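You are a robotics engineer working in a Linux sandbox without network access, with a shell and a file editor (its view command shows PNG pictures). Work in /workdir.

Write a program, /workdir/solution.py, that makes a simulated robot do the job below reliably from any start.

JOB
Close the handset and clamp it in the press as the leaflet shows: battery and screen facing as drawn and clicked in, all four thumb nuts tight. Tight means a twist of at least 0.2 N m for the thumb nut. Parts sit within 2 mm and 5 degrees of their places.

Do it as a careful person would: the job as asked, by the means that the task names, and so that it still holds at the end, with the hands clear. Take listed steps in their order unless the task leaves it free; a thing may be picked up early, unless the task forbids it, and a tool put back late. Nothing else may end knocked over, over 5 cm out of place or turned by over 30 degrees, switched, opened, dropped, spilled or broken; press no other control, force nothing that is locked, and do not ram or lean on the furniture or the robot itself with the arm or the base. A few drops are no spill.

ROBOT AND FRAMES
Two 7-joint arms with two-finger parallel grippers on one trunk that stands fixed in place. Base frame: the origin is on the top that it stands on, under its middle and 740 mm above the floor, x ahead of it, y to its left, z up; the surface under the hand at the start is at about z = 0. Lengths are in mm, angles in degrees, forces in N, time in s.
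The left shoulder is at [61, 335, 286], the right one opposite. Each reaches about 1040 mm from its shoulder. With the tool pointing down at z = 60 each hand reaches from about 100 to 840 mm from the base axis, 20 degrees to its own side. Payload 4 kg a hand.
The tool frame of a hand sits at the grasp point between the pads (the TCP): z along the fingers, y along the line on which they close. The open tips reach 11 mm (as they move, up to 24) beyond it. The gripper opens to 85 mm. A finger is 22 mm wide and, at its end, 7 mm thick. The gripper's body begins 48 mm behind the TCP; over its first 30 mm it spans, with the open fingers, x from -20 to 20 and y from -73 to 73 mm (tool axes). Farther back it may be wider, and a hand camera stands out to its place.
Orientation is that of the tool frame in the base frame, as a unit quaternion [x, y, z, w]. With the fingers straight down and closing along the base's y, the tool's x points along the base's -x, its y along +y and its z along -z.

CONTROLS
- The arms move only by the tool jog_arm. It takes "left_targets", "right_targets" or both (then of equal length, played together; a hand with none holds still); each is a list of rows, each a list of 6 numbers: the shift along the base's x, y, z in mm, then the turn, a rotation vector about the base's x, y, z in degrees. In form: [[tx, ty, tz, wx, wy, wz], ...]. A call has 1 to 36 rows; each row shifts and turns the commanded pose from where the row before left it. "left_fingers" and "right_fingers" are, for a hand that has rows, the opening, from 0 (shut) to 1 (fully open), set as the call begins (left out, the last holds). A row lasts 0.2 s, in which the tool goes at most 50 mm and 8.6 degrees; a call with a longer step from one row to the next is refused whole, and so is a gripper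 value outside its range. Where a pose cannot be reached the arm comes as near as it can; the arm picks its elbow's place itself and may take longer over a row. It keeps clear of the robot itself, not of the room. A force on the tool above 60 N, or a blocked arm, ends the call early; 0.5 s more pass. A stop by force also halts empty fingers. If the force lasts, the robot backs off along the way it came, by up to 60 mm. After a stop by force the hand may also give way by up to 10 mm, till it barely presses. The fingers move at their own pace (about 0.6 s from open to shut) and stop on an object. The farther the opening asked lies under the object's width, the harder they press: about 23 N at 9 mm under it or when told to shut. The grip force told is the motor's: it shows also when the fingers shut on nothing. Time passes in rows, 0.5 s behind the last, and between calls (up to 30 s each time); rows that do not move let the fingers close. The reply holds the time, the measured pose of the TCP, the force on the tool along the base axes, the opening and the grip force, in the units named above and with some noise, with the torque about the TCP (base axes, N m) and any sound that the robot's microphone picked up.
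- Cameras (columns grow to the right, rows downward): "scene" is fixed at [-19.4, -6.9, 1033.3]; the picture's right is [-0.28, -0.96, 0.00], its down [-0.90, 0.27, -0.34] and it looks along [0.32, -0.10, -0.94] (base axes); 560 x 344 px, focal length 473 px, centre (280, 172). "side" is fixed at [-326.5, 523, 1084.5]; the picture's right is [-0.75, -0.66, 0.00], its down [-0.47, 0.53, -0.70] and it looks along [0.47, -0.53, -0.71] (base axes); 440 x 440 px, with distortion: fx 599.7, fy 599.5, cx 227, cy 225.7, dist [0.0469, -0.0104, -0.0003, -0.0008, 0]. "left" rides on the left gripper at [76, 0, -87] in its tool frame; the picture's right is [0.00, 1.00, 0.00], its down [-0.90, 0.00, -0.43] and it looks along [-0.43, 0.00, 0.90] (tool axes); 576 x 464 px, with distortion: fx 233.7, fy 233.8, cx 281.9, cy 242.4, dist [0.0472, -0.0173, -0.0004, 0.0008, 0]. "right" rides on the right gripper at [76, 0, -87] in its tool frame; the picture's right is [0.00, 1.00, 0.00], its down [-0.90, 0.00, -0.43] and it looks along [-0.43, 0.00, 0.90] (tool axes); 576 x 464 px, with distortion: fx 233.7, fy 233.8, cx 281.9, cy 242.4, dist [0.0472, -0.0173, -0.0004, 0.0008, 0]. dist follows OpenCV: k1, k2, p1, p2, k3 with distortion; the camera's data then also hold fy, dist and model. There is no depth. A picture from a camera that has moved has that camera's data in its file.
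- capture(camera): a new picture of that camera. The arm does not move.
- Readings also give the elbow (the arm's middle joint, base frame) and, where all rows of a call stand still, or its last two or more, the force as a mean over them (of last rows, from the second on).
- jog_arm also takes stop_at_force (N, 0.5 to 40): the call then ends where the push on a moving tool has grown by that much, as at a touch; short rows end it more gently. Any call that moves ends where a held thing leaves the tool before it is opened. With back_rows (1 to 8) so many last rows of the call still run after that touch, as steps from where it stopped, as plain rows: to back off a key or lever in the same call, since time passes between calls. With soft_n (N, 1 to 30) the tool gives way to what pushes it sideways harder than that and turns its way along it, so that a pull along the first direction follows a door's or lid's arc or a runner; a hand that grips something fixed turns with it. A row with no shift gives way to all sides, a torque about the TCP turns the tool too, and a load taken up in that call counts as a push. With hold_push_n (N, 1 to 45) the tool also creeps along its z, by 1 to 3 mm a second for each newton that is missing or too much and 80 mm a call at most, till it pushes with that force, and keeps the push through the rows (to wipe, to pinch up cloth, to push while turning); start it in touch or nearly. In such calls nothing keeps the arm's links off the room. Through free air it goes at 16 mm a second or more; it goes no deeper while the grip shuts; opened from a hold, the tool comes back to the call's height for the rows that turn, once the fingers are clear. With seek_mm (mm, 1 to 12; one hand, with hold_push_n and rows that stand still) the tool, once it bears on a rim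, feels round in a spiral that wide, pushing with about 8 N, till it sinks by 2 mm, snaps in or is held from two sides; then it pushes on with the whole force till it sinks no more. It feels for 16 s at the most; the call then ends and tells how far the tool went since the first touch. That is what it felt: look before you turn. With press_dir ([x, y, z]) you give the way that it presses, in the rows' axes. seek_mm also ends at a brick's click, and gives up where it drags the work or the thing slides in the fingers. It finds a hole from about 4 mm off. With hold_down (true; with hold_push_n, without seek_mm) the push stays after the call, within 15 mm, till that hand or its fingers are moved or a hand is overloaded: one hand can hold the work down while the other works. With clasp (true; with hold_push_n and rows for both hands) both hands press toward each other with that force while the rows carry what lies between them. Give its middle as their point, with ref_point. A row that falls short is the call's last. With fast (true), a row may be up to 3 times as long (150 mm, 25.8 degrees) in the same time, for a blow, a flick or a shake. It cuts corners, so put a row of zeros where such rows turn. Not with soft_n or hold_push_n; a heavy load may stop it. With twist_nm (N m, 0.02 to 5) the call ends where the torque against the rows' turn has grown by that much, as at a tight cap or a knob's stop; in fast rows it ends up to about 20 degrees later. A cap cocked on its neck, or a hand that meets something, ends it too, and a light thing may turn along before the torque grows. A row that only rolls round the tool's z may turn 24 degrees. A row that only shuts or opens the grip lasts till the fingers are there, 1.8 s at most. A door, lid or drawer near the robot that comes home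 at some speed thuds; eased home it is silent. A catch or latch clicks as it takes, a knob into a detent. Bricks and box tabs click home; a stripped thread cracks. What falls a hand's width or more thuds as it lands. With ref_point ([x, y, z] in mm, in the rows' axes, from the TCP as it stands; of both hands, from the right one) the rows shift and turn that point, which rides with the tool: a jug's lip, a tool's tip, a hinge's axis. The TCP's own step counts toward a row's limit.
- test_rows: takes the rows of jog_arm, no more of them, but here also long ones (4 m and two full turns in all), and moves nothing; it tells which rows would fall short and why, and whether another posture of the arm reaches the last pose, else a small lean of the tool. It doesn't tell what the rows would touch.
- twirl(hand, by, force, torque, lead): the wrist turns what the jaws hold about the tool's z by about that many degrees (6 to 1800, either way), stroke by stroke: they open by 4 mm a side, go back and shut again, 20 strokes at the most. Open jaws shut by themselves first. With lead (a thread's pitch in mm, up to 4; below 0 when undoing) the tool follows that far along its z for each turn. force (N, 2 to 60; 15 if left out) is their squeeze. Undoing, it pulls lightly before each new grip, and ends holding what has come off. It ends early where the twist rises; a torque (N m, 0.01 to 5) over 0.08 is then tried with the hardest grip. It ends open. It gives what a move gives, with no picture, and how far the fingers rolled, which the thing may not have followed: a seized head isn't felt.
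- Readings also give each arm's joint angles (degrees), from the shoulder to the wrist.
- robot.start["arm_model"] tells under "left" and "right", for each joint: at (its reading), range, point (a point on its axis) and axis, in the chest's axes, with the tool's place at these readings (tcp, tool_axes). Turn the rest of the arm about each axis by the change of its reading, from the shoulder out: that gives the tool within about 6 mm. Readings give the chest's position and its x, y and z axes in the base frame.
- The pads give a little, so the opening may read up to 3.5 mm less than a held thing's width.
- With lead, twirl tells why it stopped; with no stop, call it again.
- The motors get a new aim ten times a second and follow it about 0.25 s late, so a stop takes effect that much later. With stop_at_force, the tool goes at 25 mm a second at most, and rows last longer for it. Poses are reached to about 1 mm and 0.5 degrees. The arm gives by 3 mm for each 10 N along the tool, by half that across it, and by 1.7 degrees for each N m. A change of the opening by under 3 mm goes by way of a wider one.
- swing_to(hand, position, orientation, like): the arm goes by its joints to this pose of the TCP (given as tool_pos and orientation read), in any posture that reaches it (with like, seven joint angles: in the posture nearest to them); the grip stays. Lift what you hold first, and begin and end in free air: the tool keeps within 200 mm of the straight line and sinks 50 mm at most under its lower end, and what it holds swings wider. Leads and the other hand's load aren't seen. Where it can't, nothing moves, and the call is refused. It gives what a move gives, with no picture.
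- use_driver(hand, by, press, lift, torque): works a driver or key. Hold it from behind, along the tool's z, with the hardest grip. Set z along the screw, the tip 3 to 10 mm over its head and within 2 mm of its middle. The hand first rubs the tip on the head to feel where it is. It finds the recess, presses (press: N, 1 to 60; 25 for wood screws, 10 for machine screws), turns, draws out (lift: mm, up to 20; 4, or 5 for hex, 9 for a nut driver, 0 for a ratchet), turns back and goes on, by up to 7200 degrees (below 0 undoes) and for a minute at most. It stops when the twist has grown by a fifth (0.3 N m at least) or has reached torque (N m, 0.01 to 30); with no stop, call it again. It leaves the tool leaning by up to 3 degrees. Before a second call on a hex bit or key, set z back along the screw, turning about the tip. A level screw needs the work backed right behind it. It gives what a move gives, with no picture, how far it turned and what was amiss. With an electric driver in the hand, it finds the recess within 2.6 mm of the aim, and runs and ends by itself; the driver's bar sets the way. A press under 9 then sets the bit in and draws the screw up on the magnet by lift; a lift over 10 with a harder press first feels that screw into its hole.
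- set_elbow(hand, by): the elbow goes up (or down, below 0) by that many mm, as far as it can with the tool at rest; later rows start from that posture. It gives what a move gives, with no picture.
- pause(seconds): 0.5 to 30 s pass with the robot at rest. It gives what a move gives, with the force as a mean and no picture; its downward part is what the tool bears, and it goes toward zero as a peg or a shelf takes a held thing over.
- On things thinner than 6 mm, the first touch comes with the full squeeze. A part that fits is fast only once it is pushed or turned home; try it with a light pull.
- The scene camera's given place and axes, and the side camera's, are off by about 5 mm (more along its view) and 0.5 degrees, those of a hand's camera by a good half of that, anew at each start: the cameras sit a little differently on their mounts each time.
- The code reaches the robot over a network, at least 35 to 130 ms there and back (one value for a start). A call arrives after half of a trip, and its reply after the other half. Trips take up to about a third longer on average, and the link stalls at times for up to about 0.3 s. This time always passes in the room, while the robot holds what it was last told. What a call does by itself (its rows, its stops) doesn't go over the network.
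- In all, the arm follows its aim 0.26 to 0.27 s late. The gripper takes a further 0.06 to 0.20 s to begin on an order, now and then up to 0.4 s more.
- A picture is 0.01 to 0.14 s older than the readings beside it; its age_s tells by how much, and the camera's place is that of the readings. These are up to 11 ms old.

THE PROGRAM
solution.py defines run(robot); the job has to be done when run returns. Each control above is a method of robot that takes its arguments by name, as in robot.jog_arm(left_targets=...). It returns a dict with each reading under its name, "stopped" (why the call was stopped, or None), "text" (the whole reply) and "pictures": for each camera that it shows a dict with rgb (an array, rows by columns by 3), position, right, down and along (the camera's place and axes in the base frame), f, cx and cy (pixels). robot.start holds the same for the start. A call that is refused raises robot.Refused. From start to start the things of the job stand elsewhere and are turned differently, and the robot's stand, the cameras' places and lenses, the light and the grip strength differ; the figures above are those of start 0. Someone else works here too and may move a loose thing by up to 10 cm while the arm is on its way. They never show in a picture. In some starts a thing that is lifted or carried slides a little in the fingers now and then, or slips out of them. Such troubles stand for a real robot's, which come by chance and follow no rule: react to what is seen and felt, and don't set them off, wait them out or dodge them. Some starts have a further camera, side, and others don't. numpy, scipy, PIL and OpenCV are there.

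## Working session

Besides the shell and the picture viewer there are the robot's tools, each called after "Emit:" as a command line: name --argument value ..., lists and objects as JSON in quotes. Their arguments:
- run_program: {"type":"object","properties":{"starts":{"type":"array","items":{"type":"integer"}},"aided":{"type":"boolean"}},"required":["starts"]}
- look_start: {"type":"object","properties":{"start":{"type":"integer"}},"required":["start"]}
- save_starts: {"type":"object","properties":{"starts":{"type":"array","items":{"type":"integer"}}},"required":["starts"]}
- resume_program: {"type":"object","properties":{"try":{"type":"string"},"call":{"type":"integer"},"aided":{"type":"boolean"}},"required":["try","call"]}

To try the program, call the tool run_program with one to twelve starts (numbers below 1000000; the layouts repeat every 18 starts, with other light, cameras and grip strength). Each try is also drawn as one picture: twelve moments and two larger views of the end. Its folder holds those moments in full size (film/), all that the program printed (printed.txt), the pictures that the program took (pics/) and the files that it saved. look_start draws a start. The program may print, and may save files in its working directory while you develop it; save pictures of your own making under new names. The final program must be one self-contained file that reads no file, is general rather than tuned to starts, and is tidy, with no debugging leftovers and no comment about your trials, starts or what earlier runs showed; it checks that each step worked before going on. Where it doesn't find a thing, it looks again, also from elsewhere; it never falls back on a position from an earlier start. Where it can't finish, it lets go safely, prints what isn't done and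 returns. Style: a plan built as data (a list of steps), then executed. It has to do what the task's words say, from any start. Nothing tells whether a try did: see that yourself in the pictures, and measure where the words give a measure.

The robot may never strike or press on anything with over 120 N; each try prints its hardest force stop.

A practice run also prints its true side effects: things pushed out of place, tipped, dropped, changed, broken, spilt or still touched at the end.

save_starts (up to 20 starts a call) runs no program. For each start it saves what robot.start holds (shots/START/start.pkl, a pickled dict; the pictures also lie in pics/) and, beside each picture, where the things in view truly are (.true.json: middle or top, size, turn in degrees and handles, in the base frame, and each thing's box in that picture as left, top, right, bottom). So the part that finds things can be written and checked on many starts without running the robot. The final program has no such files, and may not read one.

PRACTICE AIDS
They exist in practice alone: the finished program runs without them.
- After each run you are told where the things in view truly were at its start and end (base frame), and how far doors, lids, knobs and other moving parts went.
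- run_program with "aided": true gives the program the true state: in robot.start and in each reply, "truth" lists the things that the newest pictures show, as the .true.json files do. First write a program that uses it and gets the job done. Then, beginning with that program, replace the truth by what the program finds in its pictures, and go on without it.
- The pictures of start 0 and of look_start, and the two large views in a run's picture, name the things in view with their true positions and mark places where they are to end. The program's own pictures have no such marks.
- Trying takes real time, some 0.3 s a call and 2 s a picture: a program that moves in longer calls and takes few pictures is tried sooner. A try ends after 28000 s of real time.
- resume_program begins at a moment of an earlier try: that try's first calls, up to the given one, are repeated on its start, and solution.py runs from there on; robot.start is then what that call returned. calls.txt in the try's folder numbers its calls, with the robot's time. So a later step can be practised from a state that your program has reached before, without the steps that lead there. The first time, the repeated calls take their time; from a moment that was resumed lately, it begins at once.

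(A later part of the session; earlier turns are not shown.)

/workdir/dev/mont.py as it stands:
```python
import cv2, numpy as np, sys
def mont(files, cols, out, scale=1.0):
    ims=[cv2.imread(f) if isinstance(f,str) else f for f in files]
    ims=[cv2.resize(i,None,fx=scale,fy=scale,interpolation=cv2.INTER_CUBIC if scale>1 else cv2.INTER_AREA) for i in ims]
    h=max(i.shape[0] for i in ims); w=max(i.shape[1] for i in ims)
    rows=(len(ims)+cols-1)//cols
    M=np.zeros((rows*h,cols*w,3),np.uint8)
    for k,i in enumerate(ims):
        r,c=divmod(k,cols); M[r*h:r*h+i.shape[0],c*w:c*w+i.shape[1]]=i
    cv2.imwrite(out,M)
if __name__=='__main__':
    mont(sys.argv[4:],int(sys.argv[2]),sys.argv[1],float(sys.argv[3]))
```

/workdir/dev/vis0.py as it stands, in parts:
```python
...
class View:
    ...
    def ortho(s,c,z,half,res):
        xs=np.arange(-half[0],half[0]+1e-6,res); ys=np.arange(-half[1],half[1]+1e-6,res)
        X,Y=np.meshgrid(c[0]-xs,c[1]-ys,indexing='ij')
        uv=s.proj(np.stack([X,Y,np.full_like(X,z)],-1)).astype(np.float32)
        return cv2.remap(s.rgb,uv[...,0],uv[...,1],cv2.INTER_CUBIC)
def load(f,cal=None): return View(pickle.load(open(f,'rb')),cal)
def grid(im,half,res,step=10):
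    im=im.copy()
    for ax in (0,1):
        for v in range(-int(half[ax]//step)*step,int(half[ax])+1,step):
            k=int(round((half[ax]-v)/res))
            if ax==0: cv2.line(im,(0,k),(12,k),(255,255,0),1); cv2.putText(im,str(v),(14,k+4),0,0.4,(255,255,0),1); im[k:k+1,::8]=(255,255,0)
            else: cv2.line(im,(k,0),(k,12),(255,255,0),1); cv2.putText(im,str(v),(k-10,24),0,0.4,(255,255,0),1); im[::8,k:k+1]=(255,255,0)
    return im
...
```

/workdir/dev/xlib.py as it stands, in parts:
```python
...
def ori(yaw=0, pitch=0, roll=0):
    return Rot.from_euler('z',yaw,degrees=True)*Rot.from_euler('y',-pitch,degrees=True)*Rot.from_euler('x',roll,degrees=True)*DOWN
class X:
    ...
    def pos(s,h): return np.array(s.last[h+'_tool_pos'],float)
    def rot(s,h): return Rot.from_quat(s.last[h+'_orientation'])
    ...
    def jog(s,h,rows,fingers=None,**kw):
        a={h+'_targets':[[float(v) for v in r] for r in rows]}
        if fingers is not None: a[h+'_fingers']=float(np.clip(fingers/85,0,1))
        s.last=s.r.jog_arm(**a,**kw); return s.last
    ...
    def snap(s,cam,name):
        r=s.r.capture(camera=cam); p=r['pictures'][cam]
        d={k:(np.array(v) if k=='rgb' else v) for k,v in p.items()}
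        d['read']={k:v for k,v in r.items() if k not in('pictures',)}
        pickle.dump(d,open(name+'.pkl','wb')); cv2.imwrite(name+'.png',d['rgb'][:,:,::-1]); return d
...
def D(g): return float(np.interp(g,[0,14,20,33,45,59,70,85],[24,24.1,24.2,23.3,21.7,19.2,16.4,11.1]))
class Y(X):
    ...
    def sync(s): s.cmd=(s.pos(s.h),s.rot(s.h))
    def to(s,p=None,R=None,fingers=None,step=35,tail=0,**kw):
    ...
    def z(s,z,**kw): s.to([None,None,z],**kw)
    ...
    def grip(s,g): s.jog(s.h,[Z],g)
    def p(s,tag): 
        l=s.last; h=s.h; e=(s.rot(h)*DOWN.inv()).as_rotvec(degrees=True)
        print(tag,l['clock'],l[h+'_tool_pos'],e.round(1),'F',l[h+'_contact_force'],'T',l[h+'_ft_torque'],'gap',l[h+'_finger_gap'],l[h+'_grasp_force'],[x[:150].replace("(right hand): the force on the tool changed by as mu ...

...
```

```bash
cd /workdir; R=$(ls -d runs/* | tail -1); echo $R; cut -c1-250 $R/printed.txt | sed 's/: the force on the tool changed.*//'; python3 dev/mont.py dev/a.png 4 0.85 $(for n in red_placed s0_before s0_held s0_over s3_over sleeves plate_held plate_over plate_placed nut_before nut_held nut_over; do echo $R/$n.png; done)
```

```text
runs/008_start2
True
red at 143.1 [427.5, 104.0, 35.0] [ 0.1 -0.3  0. ] F [0.8, 0.0, -0.7] T [-0.01, 0.01, 0.0] gap 71.2 0.0 []
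grip 144.8 [427.2, 105.3, 35.3] [ 0.1 -0.3  0. ] F [0.2, -0.3, -0.2] T [-0.01, 0.0, -0.02] gap 58.8 37.2 []
lift 145.8 [427.6, 106.1, 79.5] [ 0.1 -0.2  0. ] F [-0.7, -0.2, -0.4] T [0.02, 0.03, -0.03] gap 58.8 37.2 []
over 151.6 [346.1, -105.5, 55.4] [ 0.1 -0.3 -0.1] F [0.9, 0.3, -0.3] T [-0.04, 0.0, -0.01] gap 58.8 37.2 []
down 154.0 [345.8, -105.2, 51.0] [ 0.1 -0.3 -0.1] F [-0.1, -0.2, 0.9] T [-0.01, -0.02, 0.0] gap 58.8 37.3 ["stopped in row 9 (right hand)
  bottom z 30.799999999999997
open 155.2 [345.8, -105.2, 50.9] [ 0.1 -0.3 -0.1] F [0.0, -0.7, 0.0] T [0.02, 0.01, -0.03] gap 66.0 0.1 []
s0 at 166.3 [345.7, -382.5, 35.0] [  0.    0.1 -90. ] F [0.1, 0.6, -0.6] T [0.0, 0.01, 0.0] gap 32.0 0.1 []
grip 167.5 [345.7, -382.3, 35.0] [  0.    0.1 -90. ] F [0.4, -0.2, -0.6] T [0.02, -0.01, 0.02] gap 12.9 31.6 []
over 173.6 [397.0, -152.9, 83.4] [  0.    0.1 -90. ] F [0.0, -0.5, 0.3] T [0.0, -0.02, 0.01] gap 12.9 32.1 []
 t 173.6 right [397.0, -152.9, 83.4] [  0.     0.13 -90.  ] F [0.0, -0.5, 0.3] T [0.0, -0.02, 0.01] gap 12.9 32.1 J [34.2, 29.1, 9.3, 117.1, -8.3, 34.4, 70.8]   []
enter 175.4 [397.7, -152.2, 78.0] [  0.    0.1 -90. ] F [-0.5, -0.3, -0.3] T [-0.02, 0.01, 0.02] gap 12.9 31.2 ["stopped in row 6 (right hand)
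  bottom z 47.9
seek 186.7 [396.6, -152.0, 44.7] [  0.5  -0.3 -90. ] F [0.3, -0.1, 1.8] T [-0.03, 0.0, 0.02] gap 12.9 31.5 ['the right tool went since the first touch: [-0.9, -0.2, 0.0]', 'stopped in row 3 (right hand): it sank and bears again, or is held from two s
, 26.7, 70.7]
right_elbow: [259.9, -205.3, 631.0]
right joints allow a turn about the tool's z of: [300.0, -180.0]
the right tool went since the first touch: [-0.9, -0.2, 0.0]
chest position: [-0.0, 0.2, 285.8]
chest axes: [[1.0, 0.0, 0.0], [0.0, 1.0, 0.0], [0.0, 0.0, 1.0]]
stopped in row 3 (right hand): it sank and bears again, or is held from two sides; the commanded pose is now the measured one
  bottom z 14.600000000000001
down 187.7 [396.6, -152.0, 44.7] [  0.5  -0.3 -90. ] F [-0.1, 0.5, 0.0] T [0.02, 0.0, 0.0] gap 12.9 31.1 ["stopped in row 1 (right hand)
  bottom z 14.600000000000001
up 189.8 [396.5, -151.6, 100.0] [  0.6  -0.3 -90. ] F [0.0, 0.2, -0.2] T [0.0, -0.04, 0.0] gap 21.0 0.0 []
s1 at 198.1 [464.4, -100.2, 36.7] [ 0.  -0.2  0. ] F [-2.4, -0.2, 12.3] T [-0.26, 0.04, -0.06] gap 32.4 0.8 []
grip 199.1 [463.6, -101.1, 30.6] [-0.1 -0.2  0. ] F [-0.2, 0.4, 0.3] T [-0.01, -0.01, 0.0] gap 4.9 0.0 []
over 207.1 [398.7, -56.6, 82.9] [  0.3  -0.3 -90.2] F [-0.8, 0.1, -0.3] T [0.01, 0.01, -0.01] gap 4.9 0.0 []
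 t 207.1 right [398.7, -56.6, 82.9] [  0.25  -0.25 -90.16] F [-0.8, 0.1, -0.3] T [0.01, 0.01, -0.01] gap 4.9 0.0 J [45.1, 33.8, 8.9, 107.0, -7.6, 39.5, 58.1]   []
enter 209.6 [398.1, -56.0, 73.5] [  0.1  -0.1 -90.2] F [0.1, -0.1, 0.2] T [0.01, -0.02, 0.04] gap 4.9 0.1 ["stopped in row 9 (right hand)
  bottom z 43.4
seek 226.8 [397.7, -56.7, 73.7] [  0.3  -0.5 -90.2] F [1.2, -1.9, 5.0] T [0.01, -0.03, -0.02] gap 4.1 0.0 ['the right tool went since the first touch: [-0.6, -0.7, 0.1]']
ue: [0.01, -0.03, -0.02]
right_finger_gap: 4.1
right_grasp_force: 0.0
right_joint angles: [45.1, 34.8, 8.6, 107.6, -7.2, 37.9, 57.4]
right_elbow: [232.6, -163.4, 630.3]
right joints allow a turn about the tool's z of: [290.0, -180.0]
the right tool went since the first touch: [-0.6, -0.7, 0.1]
chest position: [-0.0, 0.2, 285.8]
chest axes: [[1.0, 0.0, 0.0001], [0.0, 1.0, 0.0], [-0.0001, 0.0, 1.0]]
  bottom z 43.6
down 227.8 [396.3, -56.8, 73.4] [  0.1  -0.5 -90.2] F [0.5, -0.6, 0.7] T [-0.01, 0.03, -0.02] gap 4.1 0.1 ["stopped in row 2 (right hand)
  bottom z 43.300000000000004
up 229.7 [397.1, -57.3, 100.1] [  0.1  -0.5 -90.2] F [0.6, -0.9, -0.3] T [-0.01, -0.01, 0.03] gap 20.9 0.1 []
s2 at 235.1 [230.9, -88.9, 31.1] [ -0.3   0.3 -89.7] F [-0.6, -0.6, 0.1] T [-0.02, 0.01, -0.02] gap 32.1 0.1 []
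grip 236.2 [230.8, -89.0, 31.1] [ -0.3   0.3 -89.7] F [0.9, 1.2, -0.1] T [-0.03, -0.03, -0.04] gap 14.2 33.9 []
over 242.1 [294.1, -55.9, 83.7] [ -0.3   0.3 -89.7] F [0.1, -0.2, -0.2] T [0.01, -0.01, 0.01] gap 14.2 33.8 []
 t 242.1 right [294.1, -55.9, 83.7] [ -0.25   0.25 -89.68] F [0.1, -0.2, -0.2] T [0.01, -0.01, 0.01] gap 14.2 33.8 J [54.2, 27.4, 6.9, 120.6, -6.4, 32.5, 47.6]   []
enter 243.5 [294.2, -55.5, 80.9] [ -0.3   0.3 -89.7] F [-0.3, -0.2, 0.4] T [-0.02, 0.01, 0.01] gap 14.2 33.8 ["stopped in row 4 (right hand)
  bottom z 50.800000000000004
seek 250.6 [293.3, -56.9, 47.0] [ -0.3   0.3 -89.7] F [-0.4, -0.4, 1.4] T [-0.01, 0.01, -0.03] gap 14.2 33.9 ['the right tool went since the first touch: [-1.0, -1.4, -34.0]', 'stopped in row 3 (right hand): it sank and bears again, or is held from t
25.7, 48.2]
right_elbow: [202.4, -152.6, 638.5]
right joints allow a turn about the tool's z of: [290.0, -200.0]
the right tool went since the first touch: [-1.0, -1.4, -34.0]
chest position: [-0.0, 0.2, 285.8]
chest axes: [[1.0, 0.0, 0.0], [0.0, 1.0, 0.0], [0.0, 0.0, 1.0]]
stopped in row 3 (right hand): it sank and bears again, or is held from two sides; the commanded pose is now the measured one
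  bottom z 16.9
down 251.6 [293.3, -56.8, 47.0] [ -0.3   0.3 -89.7] F [-0.3, 0.3, 0.1] T [0.0, -0.01, 0.02] gap 14.2 34.1 ["stopped in row 1 (right hand)
  bottom z 16.9
up 253.8 [293.2, -56.1, 101.0] [ -0.1   0.3 -89.7] F [0.6, -0.5, 0.5] T [-0.01, -0.02, 0.03] gap 21.0 0.0 []
s3 at 262.1 [194.5, -133.6, 28.8] [ 0.1 15.2 -0.2] F [-0.5, 0.7, -0.2] T [0.02, -0.01, 0.02] gap 31.5 0.2 []
grip 263.3 [194.5, -133.6, 28.8] [ 0.1 15.2 -0.2] F [-0.1, 0.4, 0.5] T [-0.02, 0.01, 0.04] gap 13.4 32.4 []
over 269.8 [292.9, -159.0, 81.6] [ 11.9  11.9 -89.4] F [-0.8, -0.1, -0.6] T [0.01, -0.01, 0.02] gap 13.4 32.0 []
 t 269.8 right [292.9, -159.0, 81.6] [ 11.86  11.86 -89.43] F [-0.8, -0.1, -0.6] T [0.01, -0.01, 0.02] gap 13.4 32.0 J [8.0, 22.1, -16.1, 140.3, -33.1, 14.7, 99.0]   []
enter 272.2 [292.3, -158.9, 69.5] [ 12.   11.9 -89.6] F [-0.4, 0.0, -0.5] T [0.02, -0.05, -0.02] gap 13.4 31.9 []
  bottom z 40.22118758643346
down 274.6 [293.5, -159.1, 44.6] [ 12.   11.9 -89.4] F [-0.2, 0.2, 0.2] T [0.01, -0.01, 0.01] gap 13.4 31.7 ["stopped in row 7 (right hand)
  bottom z 15.321187586433457
up 276.7 [293.2, -160.3, 100.5] [ 12.   11.9 -89.4] F [0.5, -1.2, -0.4] T [0.01, 0.0, -0.01] gap 21.5 0.0 []
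knob 285.8 [423.3, -291.2, 50.3] [  0.1  -0.1 -20.3] F [1.3, 0.0, 0.6] T [0.01, 0.06, -0.04] gap 28.0 37.4 []
over 292.6 [345.8, -105.1, 98.3] [  0.3   0.  -19.9] F [-0.5, -0.4, -2.0] T [0.03, -0.01, 0.02] gap 28.0 38.0 []
down 296.1 [345.3, -104.9, 80.6] [  0.3   0.  -19.9] F [-0.4, -0.5, -1.0] T [0.01, -0.01, 0.01] gap 28.0 37.8 ["stopped in row 14 (right hand)
  bottom z 35.81538461538461
nut 308.5 [185.8, -81.7, 27.8] [ 0.   0.2 -0.1] F [-0.3, 0.4, -0.4] T [0.0, 0.0, 0.01] gap 24.6 37.5 []
enter 318.2 [293.0, -56.6, 76.8] [  0.1   0.1 -90.2] F [-0.8, 0.5, -1.3] T [0.01, -0.02, -0.01] gap 24.1 37.2 ["stopped in row 4 (right hand)
  bottom z 49.01538461538461
 t 318.2 right [293.0, -56.6, 76.8] [  0.13   0.13 -90.16] F [-0.8, 0.5, -1.3] T [0.01, -0.02, -0.01] gap 24.1 37.2 J [51.8, 28.1, 3.5, 121.4, -3.4, 30.5, 44.0] STOP stopped in row 4 (right hand)
```

View /workdir/dev/a.png

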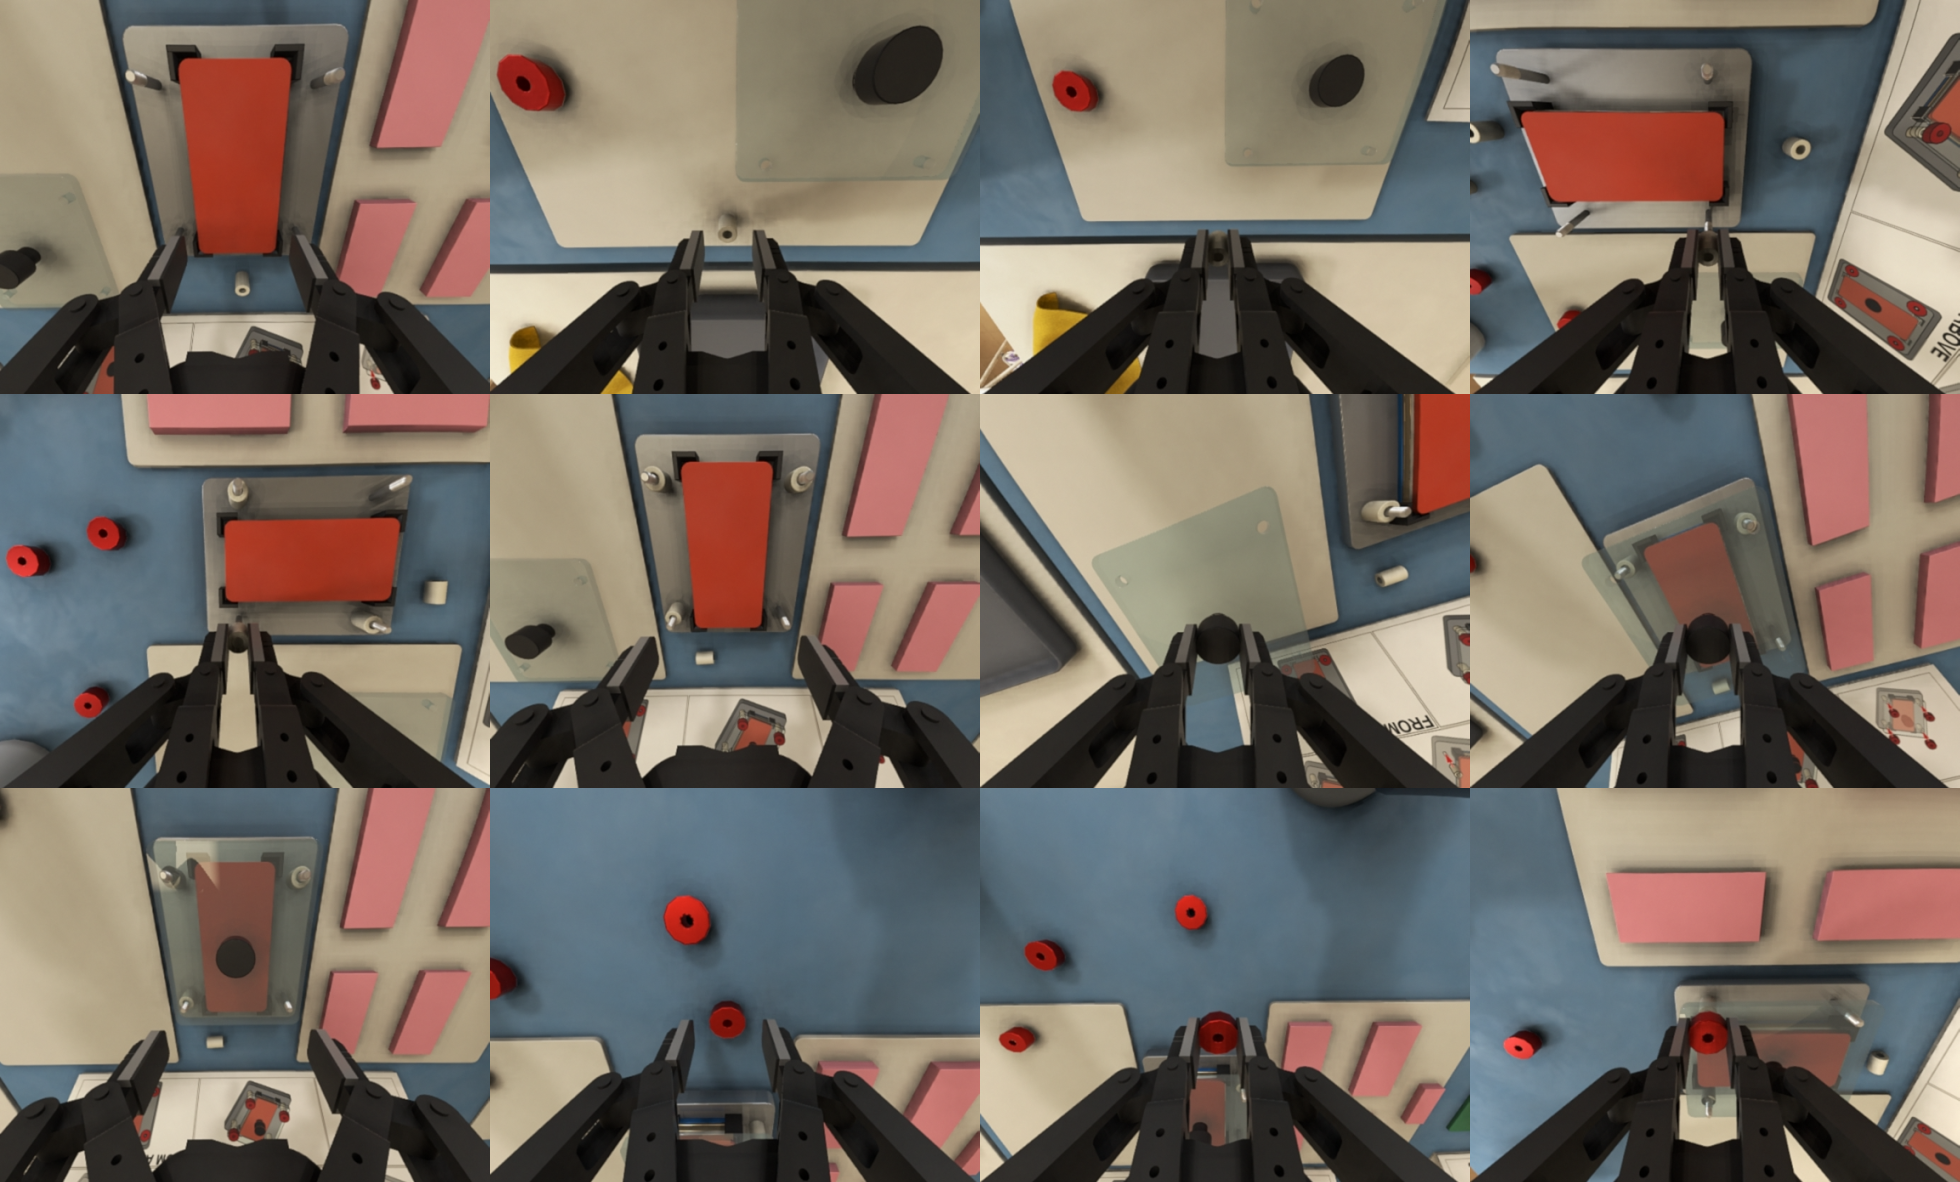

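```bash
cd /workdir; cat > dev/c3.py <<'E'
import sys; sys.path.insert(0,'dev')
from vis0 import *
from mont import mont
R='runs/008_start2/'; cal=np.array([1.5,-0.88,-0.15,0.27,0.11,0.31,0])
def g(im): return np.clip(255*(im/255.)**0.6,0,255).astype(np.uint8)[:,:,::-1]
h=(36,36); ims=[grid(g(load(R+n+'.pkl',cal).ortho((465,-101),19,h,0.16)),h,0.16,10) for n in ('red_placed','s0_over','s1_before','s1_held')]
for n,zz in (('s0_held',5),('s2_held',5),('nut_held',D:=8),('plate_held',10)):
    v=load(R+n+'.pkl',cal); ims.append(g(cv2.resize(v.rgb[255:345,235:325],(451,451),interpolation=cv2.INTER_CUBIC)))
mont(ims,4,'dev/a.png')
E
python3 dev/c3.py; cat dev/xlib.py > solution.py; cat >> solution.py <<'E'
def run(robot):
    x=Y(robot); h='right'; x.sync(); zp=4+D(26)
    def tw(**k):
        x.last=robot.twirl(hand=h,**k); x.p(f'twirl {k}'); print('   bottom',x.pos(h)[2]-zp, x.last['right_joint angles'], x.last['text'][-300:].split('chest axes')[-1])
    x.jog(h,[Z]*3,hold_push_n=4,seek_mm=3,press_dir=[0,0,-1]); x.p('seek'); x.sync(); print('  bottom z',x.pos(h)[2]-zp)
    tw(by=360,lead=1.0,torque=0.3); x.snap(h,'t1')
    for i in range(4):
        tw(by=1080,lead=1.0,torque=0.3); x.snap(h,f't{i+2}')
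    x.sync(); x.z(120); x.to([385,-105,None],ori(),fingers=85); x.snap(h,'done')
E
```

```text
(no output)
```

View /workdir/dev/a.png

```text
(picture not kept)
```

```bash
cd /workdir; tail -3 runs/008_start2/calls.txt
```

```text
250 316.6 s jog_arm
251 316.6 s capture
252 318.2 s jog_arm
```

Emit:
resume_program --try "008_start2" --call 252

```text
start 2: the program ran to its end; ended at 528 s after 14 calls; force stops 0; side effects: none; picture: runs/009_start2/film.png
truly, at the start (base frame, mm): press base middle [345.0, -105.0, 25.0], turned -90.0 degrees; blue silicone pad middle [280.0, 15.0, 16.0], turned -90.0 degrees; red silicone pad middle [427.0, 105.0, 17.0], turned -90.0 degrees; open handset middle [427.0, 15.0, 17.0], turned -90.0 degrees; press plate middle [423.0, -290.0, 22.0], turned -90.0 degrees; stop sleeve middle [465.0, -101.0, 10.0], turned -85.0 degrees; stop sleeve middle [345.0, -384.0, 15.0], turned -23.0 degrees; stop sleeve middle [188.0, -134.0, 10.0], turned 162.0 degrees; stop sleeve middle [231.0, -89.0, 10.0], turned 86.0 degrees; long battery middle [353.0, 180.0, 16.0], turned -90.0 degrees; new screen middle [280.0, 105.0, 16.0], turned -90.0 degrees; thumb nut middle [152.0, -236.0, 8.0], turned 83.0 degrees; thumb nut middle [117.0, -103.0, 8.0], turned -161.0 degrees; thumb nut middle [185.0, -82.0, 8.0], turned 17.0 degrees; thumb nut middle [240.0, -293.0, 13.0], turned -108.0 degrees; leaflet middle [614.0, -105.0, 133.0], turned -90.0 degrees
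truly, at the end (base frame, mm): press base middle [345.0, -105.0, 25.0], turned -90.0 degrees; blue silicone pad middle [345.0, -104.0, 18.0], turned -90.0 degrees; red silicone pad middle [345.0, -105.0, 32.0], turned -90.0 degrees; open handset middle [345.0, -104.0, 23.0], turned -90.0 degrees; press plate middle [345.0, -105.0, 52.0], turned -90.0 degrees; stop sleeve middle [466.0, -132.0, 7.0], turned 3.0 degrees; stop sleeve middle [397.0, -153.0, 26.0], turned -23.0 degrees; stop sleeve middle [292.0, -152.0, 26.0], turned 71.0 degrees; stop sleeve middle [293.0, -56.0, 26.0], turned 85.0 degrees; new screen middle [345.0, -104.0, 28.0], turned -90.0 degrees; thumb nut middle [152.0, -236.0, 8.0], turned 83.0 degrees; thumb nut middle [293.0, -56.0, 51.0], turned -98.0 degrees; thumb nut middle [240.0, -293.0, 13.0], turned -108.0 degrees; parts board middle [353.0, 87.0, 7.0], turned -90.0 degrees; leaflet middle [614.0, -105.0, 133.0], turned -90.0 degrees; parts board middle [353.0, -295.0, 3.0], turned -90.0 degrees
seek 323.4 [293.2, -57.0, 76.7] [  0.1   0.1 -90.6] F [-0.5, 1.0, 1.0] T [0.11, 0.0, 0.02] gap 24.3 37.1 ['the right tool went since the first touch: [0.0, 0.0, 0.0]', 'stopped in row 3 (right hand): it sank and bears again, or is held from two sides; the commanded pose is now the measured one']
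  bottom z 48.91538461538462
twirl {'by': 360, 'lead': 1.0, 'torque': 0.3} 345.9 [293.0, -56.2, 76.1] [ 0.   0.1 89.4] F [-0.5, 0.9, -0.1] T [-0.01, -0.01, 0.0] gap 37.4 0.1 ['fingers rolled: 360.0', 'strokes: 3']
   bottom 48.31538461538461 [79.0, 32.9, 41.2, 122.1, -35.9, 37.7, -103.4] : [[1.0, 0.0, 0.0], [0.0, 1.0, 0.0], [0.0, 0.0, 1.0]]
fingers rolled: 360.0
strokes: 3
twirl {'by': 1080, 'lead': 1.0, 'torque': 0.3} 406.3 [293.1, -56.2, 73.7] [-0.5 -0.3  9.3] F [0.4, 0.6, 0.1] T [0.01, -0.02, -0.02] gap 37.4 0.1 ['fingers rolled: 800.0', 'strokes: 5']
   bottom 45.91538461538462 [87.4, 37.7, 53.9, 122.6, -45.7, 42.8, -173.8] : [[1.0, 0.0, 0.0], [0.0, 1.0, 0.0], [0.0, 0.0, 1.0]]
fingers rolled: 800.0
strokes: 5
twirl {'by': 1080, 'lead': 1.0, 'torque': 0.3} 478.4 [293.3, -56.4, 71.2] [-0.1  0.3  9.1] F [-0.7, -0.1, 0.1] T [-0.01, 0.01, 0.0] gap 35.6 0.2 ['fingers rolled: 900.0', 'strokes: 6']
   bottom 43.41538461538462 [85.8, 37.6, 52.5, 122.3, -45.7, 42.8, -173.8] : [[1.0, 0.0, 0.0], [0.0, 1.0, 0.0], [0.0, 0.0, 1.0]]
fingers rolled: 900.0
strokes: 6
twirl {'by': 1080, 'lead': 1.0, 'torque': 0.3} 511.9 [293.0, -56.3, 70.6] [  0.4  -0.1 109.3] F [-0.4, -0.2, 0.4] T [0.0, 0.01, -0.01] gap 35.6 0.1 ['fingers rolled: 132.0', 'strokes: 4', 'stopped: the twist at the wrist rose to the torque asked for']
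   bottom 42.81538461538461 [67.1, 30.3, 24.3, 122.2, -23.7, 32.0, -96.1] : [[1.0, 0.0, 0.0], [0.0, 1.0, 0.0], [0.0, 0.0, 1.0]]
fingers rolled: 132.0
strokes: 4
stopped: the twist at the wrist rose to the torque asked for
twirl {'by': 1080, 'lead': 1.0, 'torque': 0.3} 523.3 [292.9, -56.3, 70.6] [  0.4  -0.3 104.8] F [-0.1, 0.1, 0.2] T [-0.01, 0.01, -0.02] gap 35.6 0.1 ['fingers rolled: 1.0', 'strokes: 2', 'stopped: the twist at the wrist rose to the torque asked for']
   bottom 42.81538461538461 [67.9, 30.4, 25.5, 122.3, -24.9, 32.1, -99.3] : [[1.0, 0.0, 0.0], [0.0, 1.0, 0.0], [0.0, 0.0, 1.0]]
fingers rolled: 1.0
strokes: 2
stopped: the twist at the wrist rose to the torque asked for
```

```bash
cd /workdir; R=$(ls -d runs/* | tail -1); echo $R; python3 dev/mont.py dev/a.png 3 1 $(for n in t1 t2 t3 t4 t5 done; do echo $R/$n.png; done)
```

```text
runs/009_start2
```

View /workdir/dev/a.png

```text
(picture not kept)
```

```bash
cd /workdir; cat dev/xlib.py > solution.py; cat >> solution.py <<'E'
def run(robot):
    x=Y(robot); h='right'; x.sync(); zp=4+D(26)
    def J(): print('    bottom %.1f'%(x.pos(h)[2]-zp), x.last['right_joint angles'])
    def roll(a,dz=0,**k):
        n=int(np.ceil(abs(a)/23.5)); ax=x.rot(h).apply([0,0,1])
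        try: x.jog(h,[[0,0,0,*(np.array([0,0,-1])*a/n)]]*n,**k)
        except robot.Refused as e: print('refused',e)
        x.p(f'roll {a}'); J()
    x.jog(h,[[0,0,-0.6,0,0,0]]); x.p('lean')
    roll(195,twist_nm=0.15)
    x.jog(h,[[0,0,0.5,0,0,0]]*5,stop_at_force=4); x.p('pull'); J()
    for i in range(8):
        x.grip(35); roll(-(150-x.last['right_joint angles'][6])); 
        x.jog(h,[[0,0,-0.8,0,0,0]],16); x.p('grip')
        roll(300,twist_nm=0.15)
        if x.last['stopped']: break
    x.last=robot.twirl(hand=h,by=90,lead=1.0,torque=0.3); x.p('twirl'); J()
    x.sync(); x.z(120); x.to([385,-105,None]); r=robot.capture(camera=h); print([t for t in r['truth'] if t['name'] in('thumb nut','new screen','long battery')])
    rng=np.random.default_rng(0); c=x.cmd[0].copy()
    for i in range(24):
        d=rng.normal(size=3)*[1,1,0]*(0.4 if i<12 else 1.2); x.jog(h,[[*d,0,0,0]]); c+=d; print(d[:2],x.pos(h)-c, x.last['right_joint angles'])
E
```

```text
(no output)
```

Emit:
resume_program --try "008_start2" --call 252 --aided true

```text
start 2: the program ran to its end; ended at 433 s after 59 calls; force stops 0; side effects: none; picture: runs/010_start2/film.png
truly, at the start (base frame, mm): press base middle [345.0, -105.0, 25.0], turned -90.0 degrees; blue silicone pad middle [280.0, 15.0, 16.0], turned -90.0 degrees; red silicone pad middle [427.0, 105.0, 17.0], turned -90.0 degrees; open handset middle [427.0, 15.0, 17.0], turned -90.0 degrees; press plate middle [423.0, -290.0, 22.0], turned -90.0 degrees; stop sleeve middle [465.0, -101.0, 10.0], turned -85.0 degrees; stop sleeve middle [345.0, -384.0, 15.0], turned -23.0 degrees; stop sleeve middle [188.0, -134.0, 10.0], turned 162.0 degrees; stop sleeve middle [231.0, -89.0, 10.0], turned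 86.0 degrees; long battery middle [353.0, 180.0, 16.0], turned -90.0 degrees; new screen middle [280.0, 105.0, 16.0], turned -90.0 degrees; thumb nut middle [152.0, -236.0, 8.0], turned 83.0 degrees; thumb nut middle [117.0, -103.0, 8.0], turned -161.0 degrees; thumb nut middle [185.0, -82.0, 8.0], turned 17.0 degrees; thumb nut middle [240.0, -293.0, 13.0], turned -108.0 degrees; leaflet middle [614.0, -105.0, 133.0], turned -90.0 degrees
truly, at the end (base frame, mm): press base middle [345.0, -105.0, 25.0], turned -90.0 degrees; blue silicone pad middle [345.0, -104.0, 18.0], turned -90.0 degrees; red silicone pad middle [345.0, -105.0, 32.0], turned -90.0 degrees; open handset middle [345.0, -104.0, 23.0], turned -90.0 degrees; press plate middle [345.0, -105.0, 52.0], turned -90.0 degrees; stop sleeve middle [466.0, -132.0, 7.0], turned 3.0 degrees; stop sleeve middle [397.0, -153.0, 26.0], turned -23.0 degrees; stop sleeve middle [292.0, -152.0, 26.0], turned 71.0 degrees; stop sleeve middle [293.0, -56.0, 26.0], turned 85.0 degrees; new screen middle [345.0, -104.0, 28.0], turned -90.0 degrees; thumb nut middle [152.0, -236.0, 8.0], turned 83.0 degrees; thumb nut middle [117.0, -103.0, 8.0], turned -161.0 degrees; thumb nut middle [293.0, -57.0, 51.0], turned -93.0 degrees; thumb nut middle [240.0, -293.0, 13.0], turned -108.0 degrees; parts board middle [353.0, 87.0, 7.0], turned -90.0 degrees; leaflet middle [614.0, -105.0, 133.0], turned -90.0 degrees
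'yaw': -90.0, 'tilt': 0, 'foot_top_z': [26.0, 30.0]}, {'name': 'thumb nut', 'centre': [152.0, -236.0, 8.0], 'size': [26.0, 26.0, 15.0], 'yaw': 83.0, 'tilt': 0, 'foot_top_z': [0.0, 15.0]}, {'name': 'thumb nut', 'centre': [117.0, -103.0, 8.0], 'size': [26.0, 26.0, 15.0], 'yaw': -161.0, 'tilt': 0, 'foot_top_z': [0.0, 15.0]}, {'name': 'thumb nut', 'centre': [293.0, -57.0, 51.0], 'size': [26.0, 26.0, 15.0], 'yaw': -93.0, 'tilt': 0, 'foot_top_z': [43.0, 58.0]}, {'name': 'thumb nut', 'centre': [240.0, -293.0, 13.0], 'size': [26.0, 26.0, 15.0], 'yaw': -108.0, 'tilt': 0, 'foot_top_z': [5.0, 20.0]}]
[ 0.05 -0.05] [ 0.75 -0.45 -1.1 ] [54.2, 27.7, 27.4, 112.7, -18.2, 43.8, -86.5]
[ 0.04 -0.21] [ 0.51 -0.13  0.  ] [54.2, 27.6, 27.4, 112.7, -18.1, 43.9, -86.6]
[0.52 0.38] [-0.01 -0.51 -0.1 ] [54.2, 27.6, 27.4, 112.7, -18.1, 43.9, -86.6]
[-0.51 -0.25] [ 0.49 -0.26 -0.1 ] [54.2, 27.6, 27.4, 112.7, -18.1, 43.9, -86.6]
[-0.93 -0.09] [ 0.12  0.63 -0.1 ] [54.5, 27.5, 27.4, 112.8, -18.1, 43.9, -86.8]
[-0.29 -0.22] [ 0.72 -0.16 -0.3 ] [54.3, 27.5, 27.4, 112.9, -18.1, 43.8, -86.6]
[0.16 0.42] [ 0.25  0.73 -0.2 ] [54.5, 27.5, 27.4, 112.8, -18.1, 43.9, -86.8]
[ 0.55 -0.27] [-0.1  -0.21 -0.2 ] [54.3, 27.5, 27.4, 112.9, -18.1, 43.8, -86.7]
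[0.36 0.04] [ 0.54 -0.15 -0.2 ] [54.2, 27.6, 27.4, 112.7, -18.1, 43.9, -86.6]
[-0.37 -0.18] [ 0.81  0.04 -0.3 ] [54.2, 27.6, 27.4, 112.7, -18.1, 43.9, -86.6]
[-0.4  -0.08] [ 0.02  0.02 -0.3 ] [54.4, 27.5, 27.4, 112.9, -18.1, 43.8, -86.7]
[0.22 0.09] [-0.1  -0.06 -0.2 ] [54.3, 27.5, 27.4, 112.9, -18.1, 43.8, -86.7]
[-0.78 -0.16] [ 0.68  0.09 -0.2 ] [54.3, 27.5, 27.4, 112.9, -18.1, 43.8, -86.7]
[ 1.79 -1.51] [ 0.29 -0.5  -0.3 ] [54.0, 27.5, 27.4, 112.9, -18.1, 43.8, -86.3]
[1.62 0.94] [ 0.88 -0.74 -0.3 ] [53.8, 27.7, 27.4, 112.5, -18.1, 44.0, -86.2]
[-0.38  1.75] [ 0.85 -0.19 -0.2 ] [54.1, 27.8, 27.4, 112.3, -18.1, 44.1, -86.6]
[2.16 1.58] [ 0.49 -0.66 -0.3 ] [54.0, 28.0, 27.3, 111.9, -18.2, 44.3, -86.5]
[-1.45 -0.01] [ 0.74 -1.06 -0.5 ] [54.1, 27.9, 27.3, 112.1, -18.2, 44.2, -86.6]
[-1.55  0.47] [ 0.19 -0.53 -0.5 ] [54.4, 27.8, 27.3, 112.4, -18.1, 44.0, -86.9]
[ 0.84 -1.42] [ 0.75 -1.21 -0.4 ] [54.0, 27.8, 27.3, 112.4, -18.2, 44.0, -86.4]
[-0.52 -1.4 ] [-0.02 -0.11  0.4 ] [54.2, 27.6, 27.4, 112.5, -18.1, 44.0, -86.6]
[-0.6   0.39] [ 0.67 -0.5   0.5 ] [54.2, 27.6, 27.4, 112.5, -18.0, 44.1, -86.6]
[1.9  1.58] [ 0.77 -0.09  0.6 ] [54.1, 27.8, 27.3, 112.0, -18.1, 44.3, -86.7]
[-2.64  0.06] [0.21 0.35 0.  ] [54.5, 27.6, 27.4, 112.5, -18.0, 44.1, -87.0]
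```

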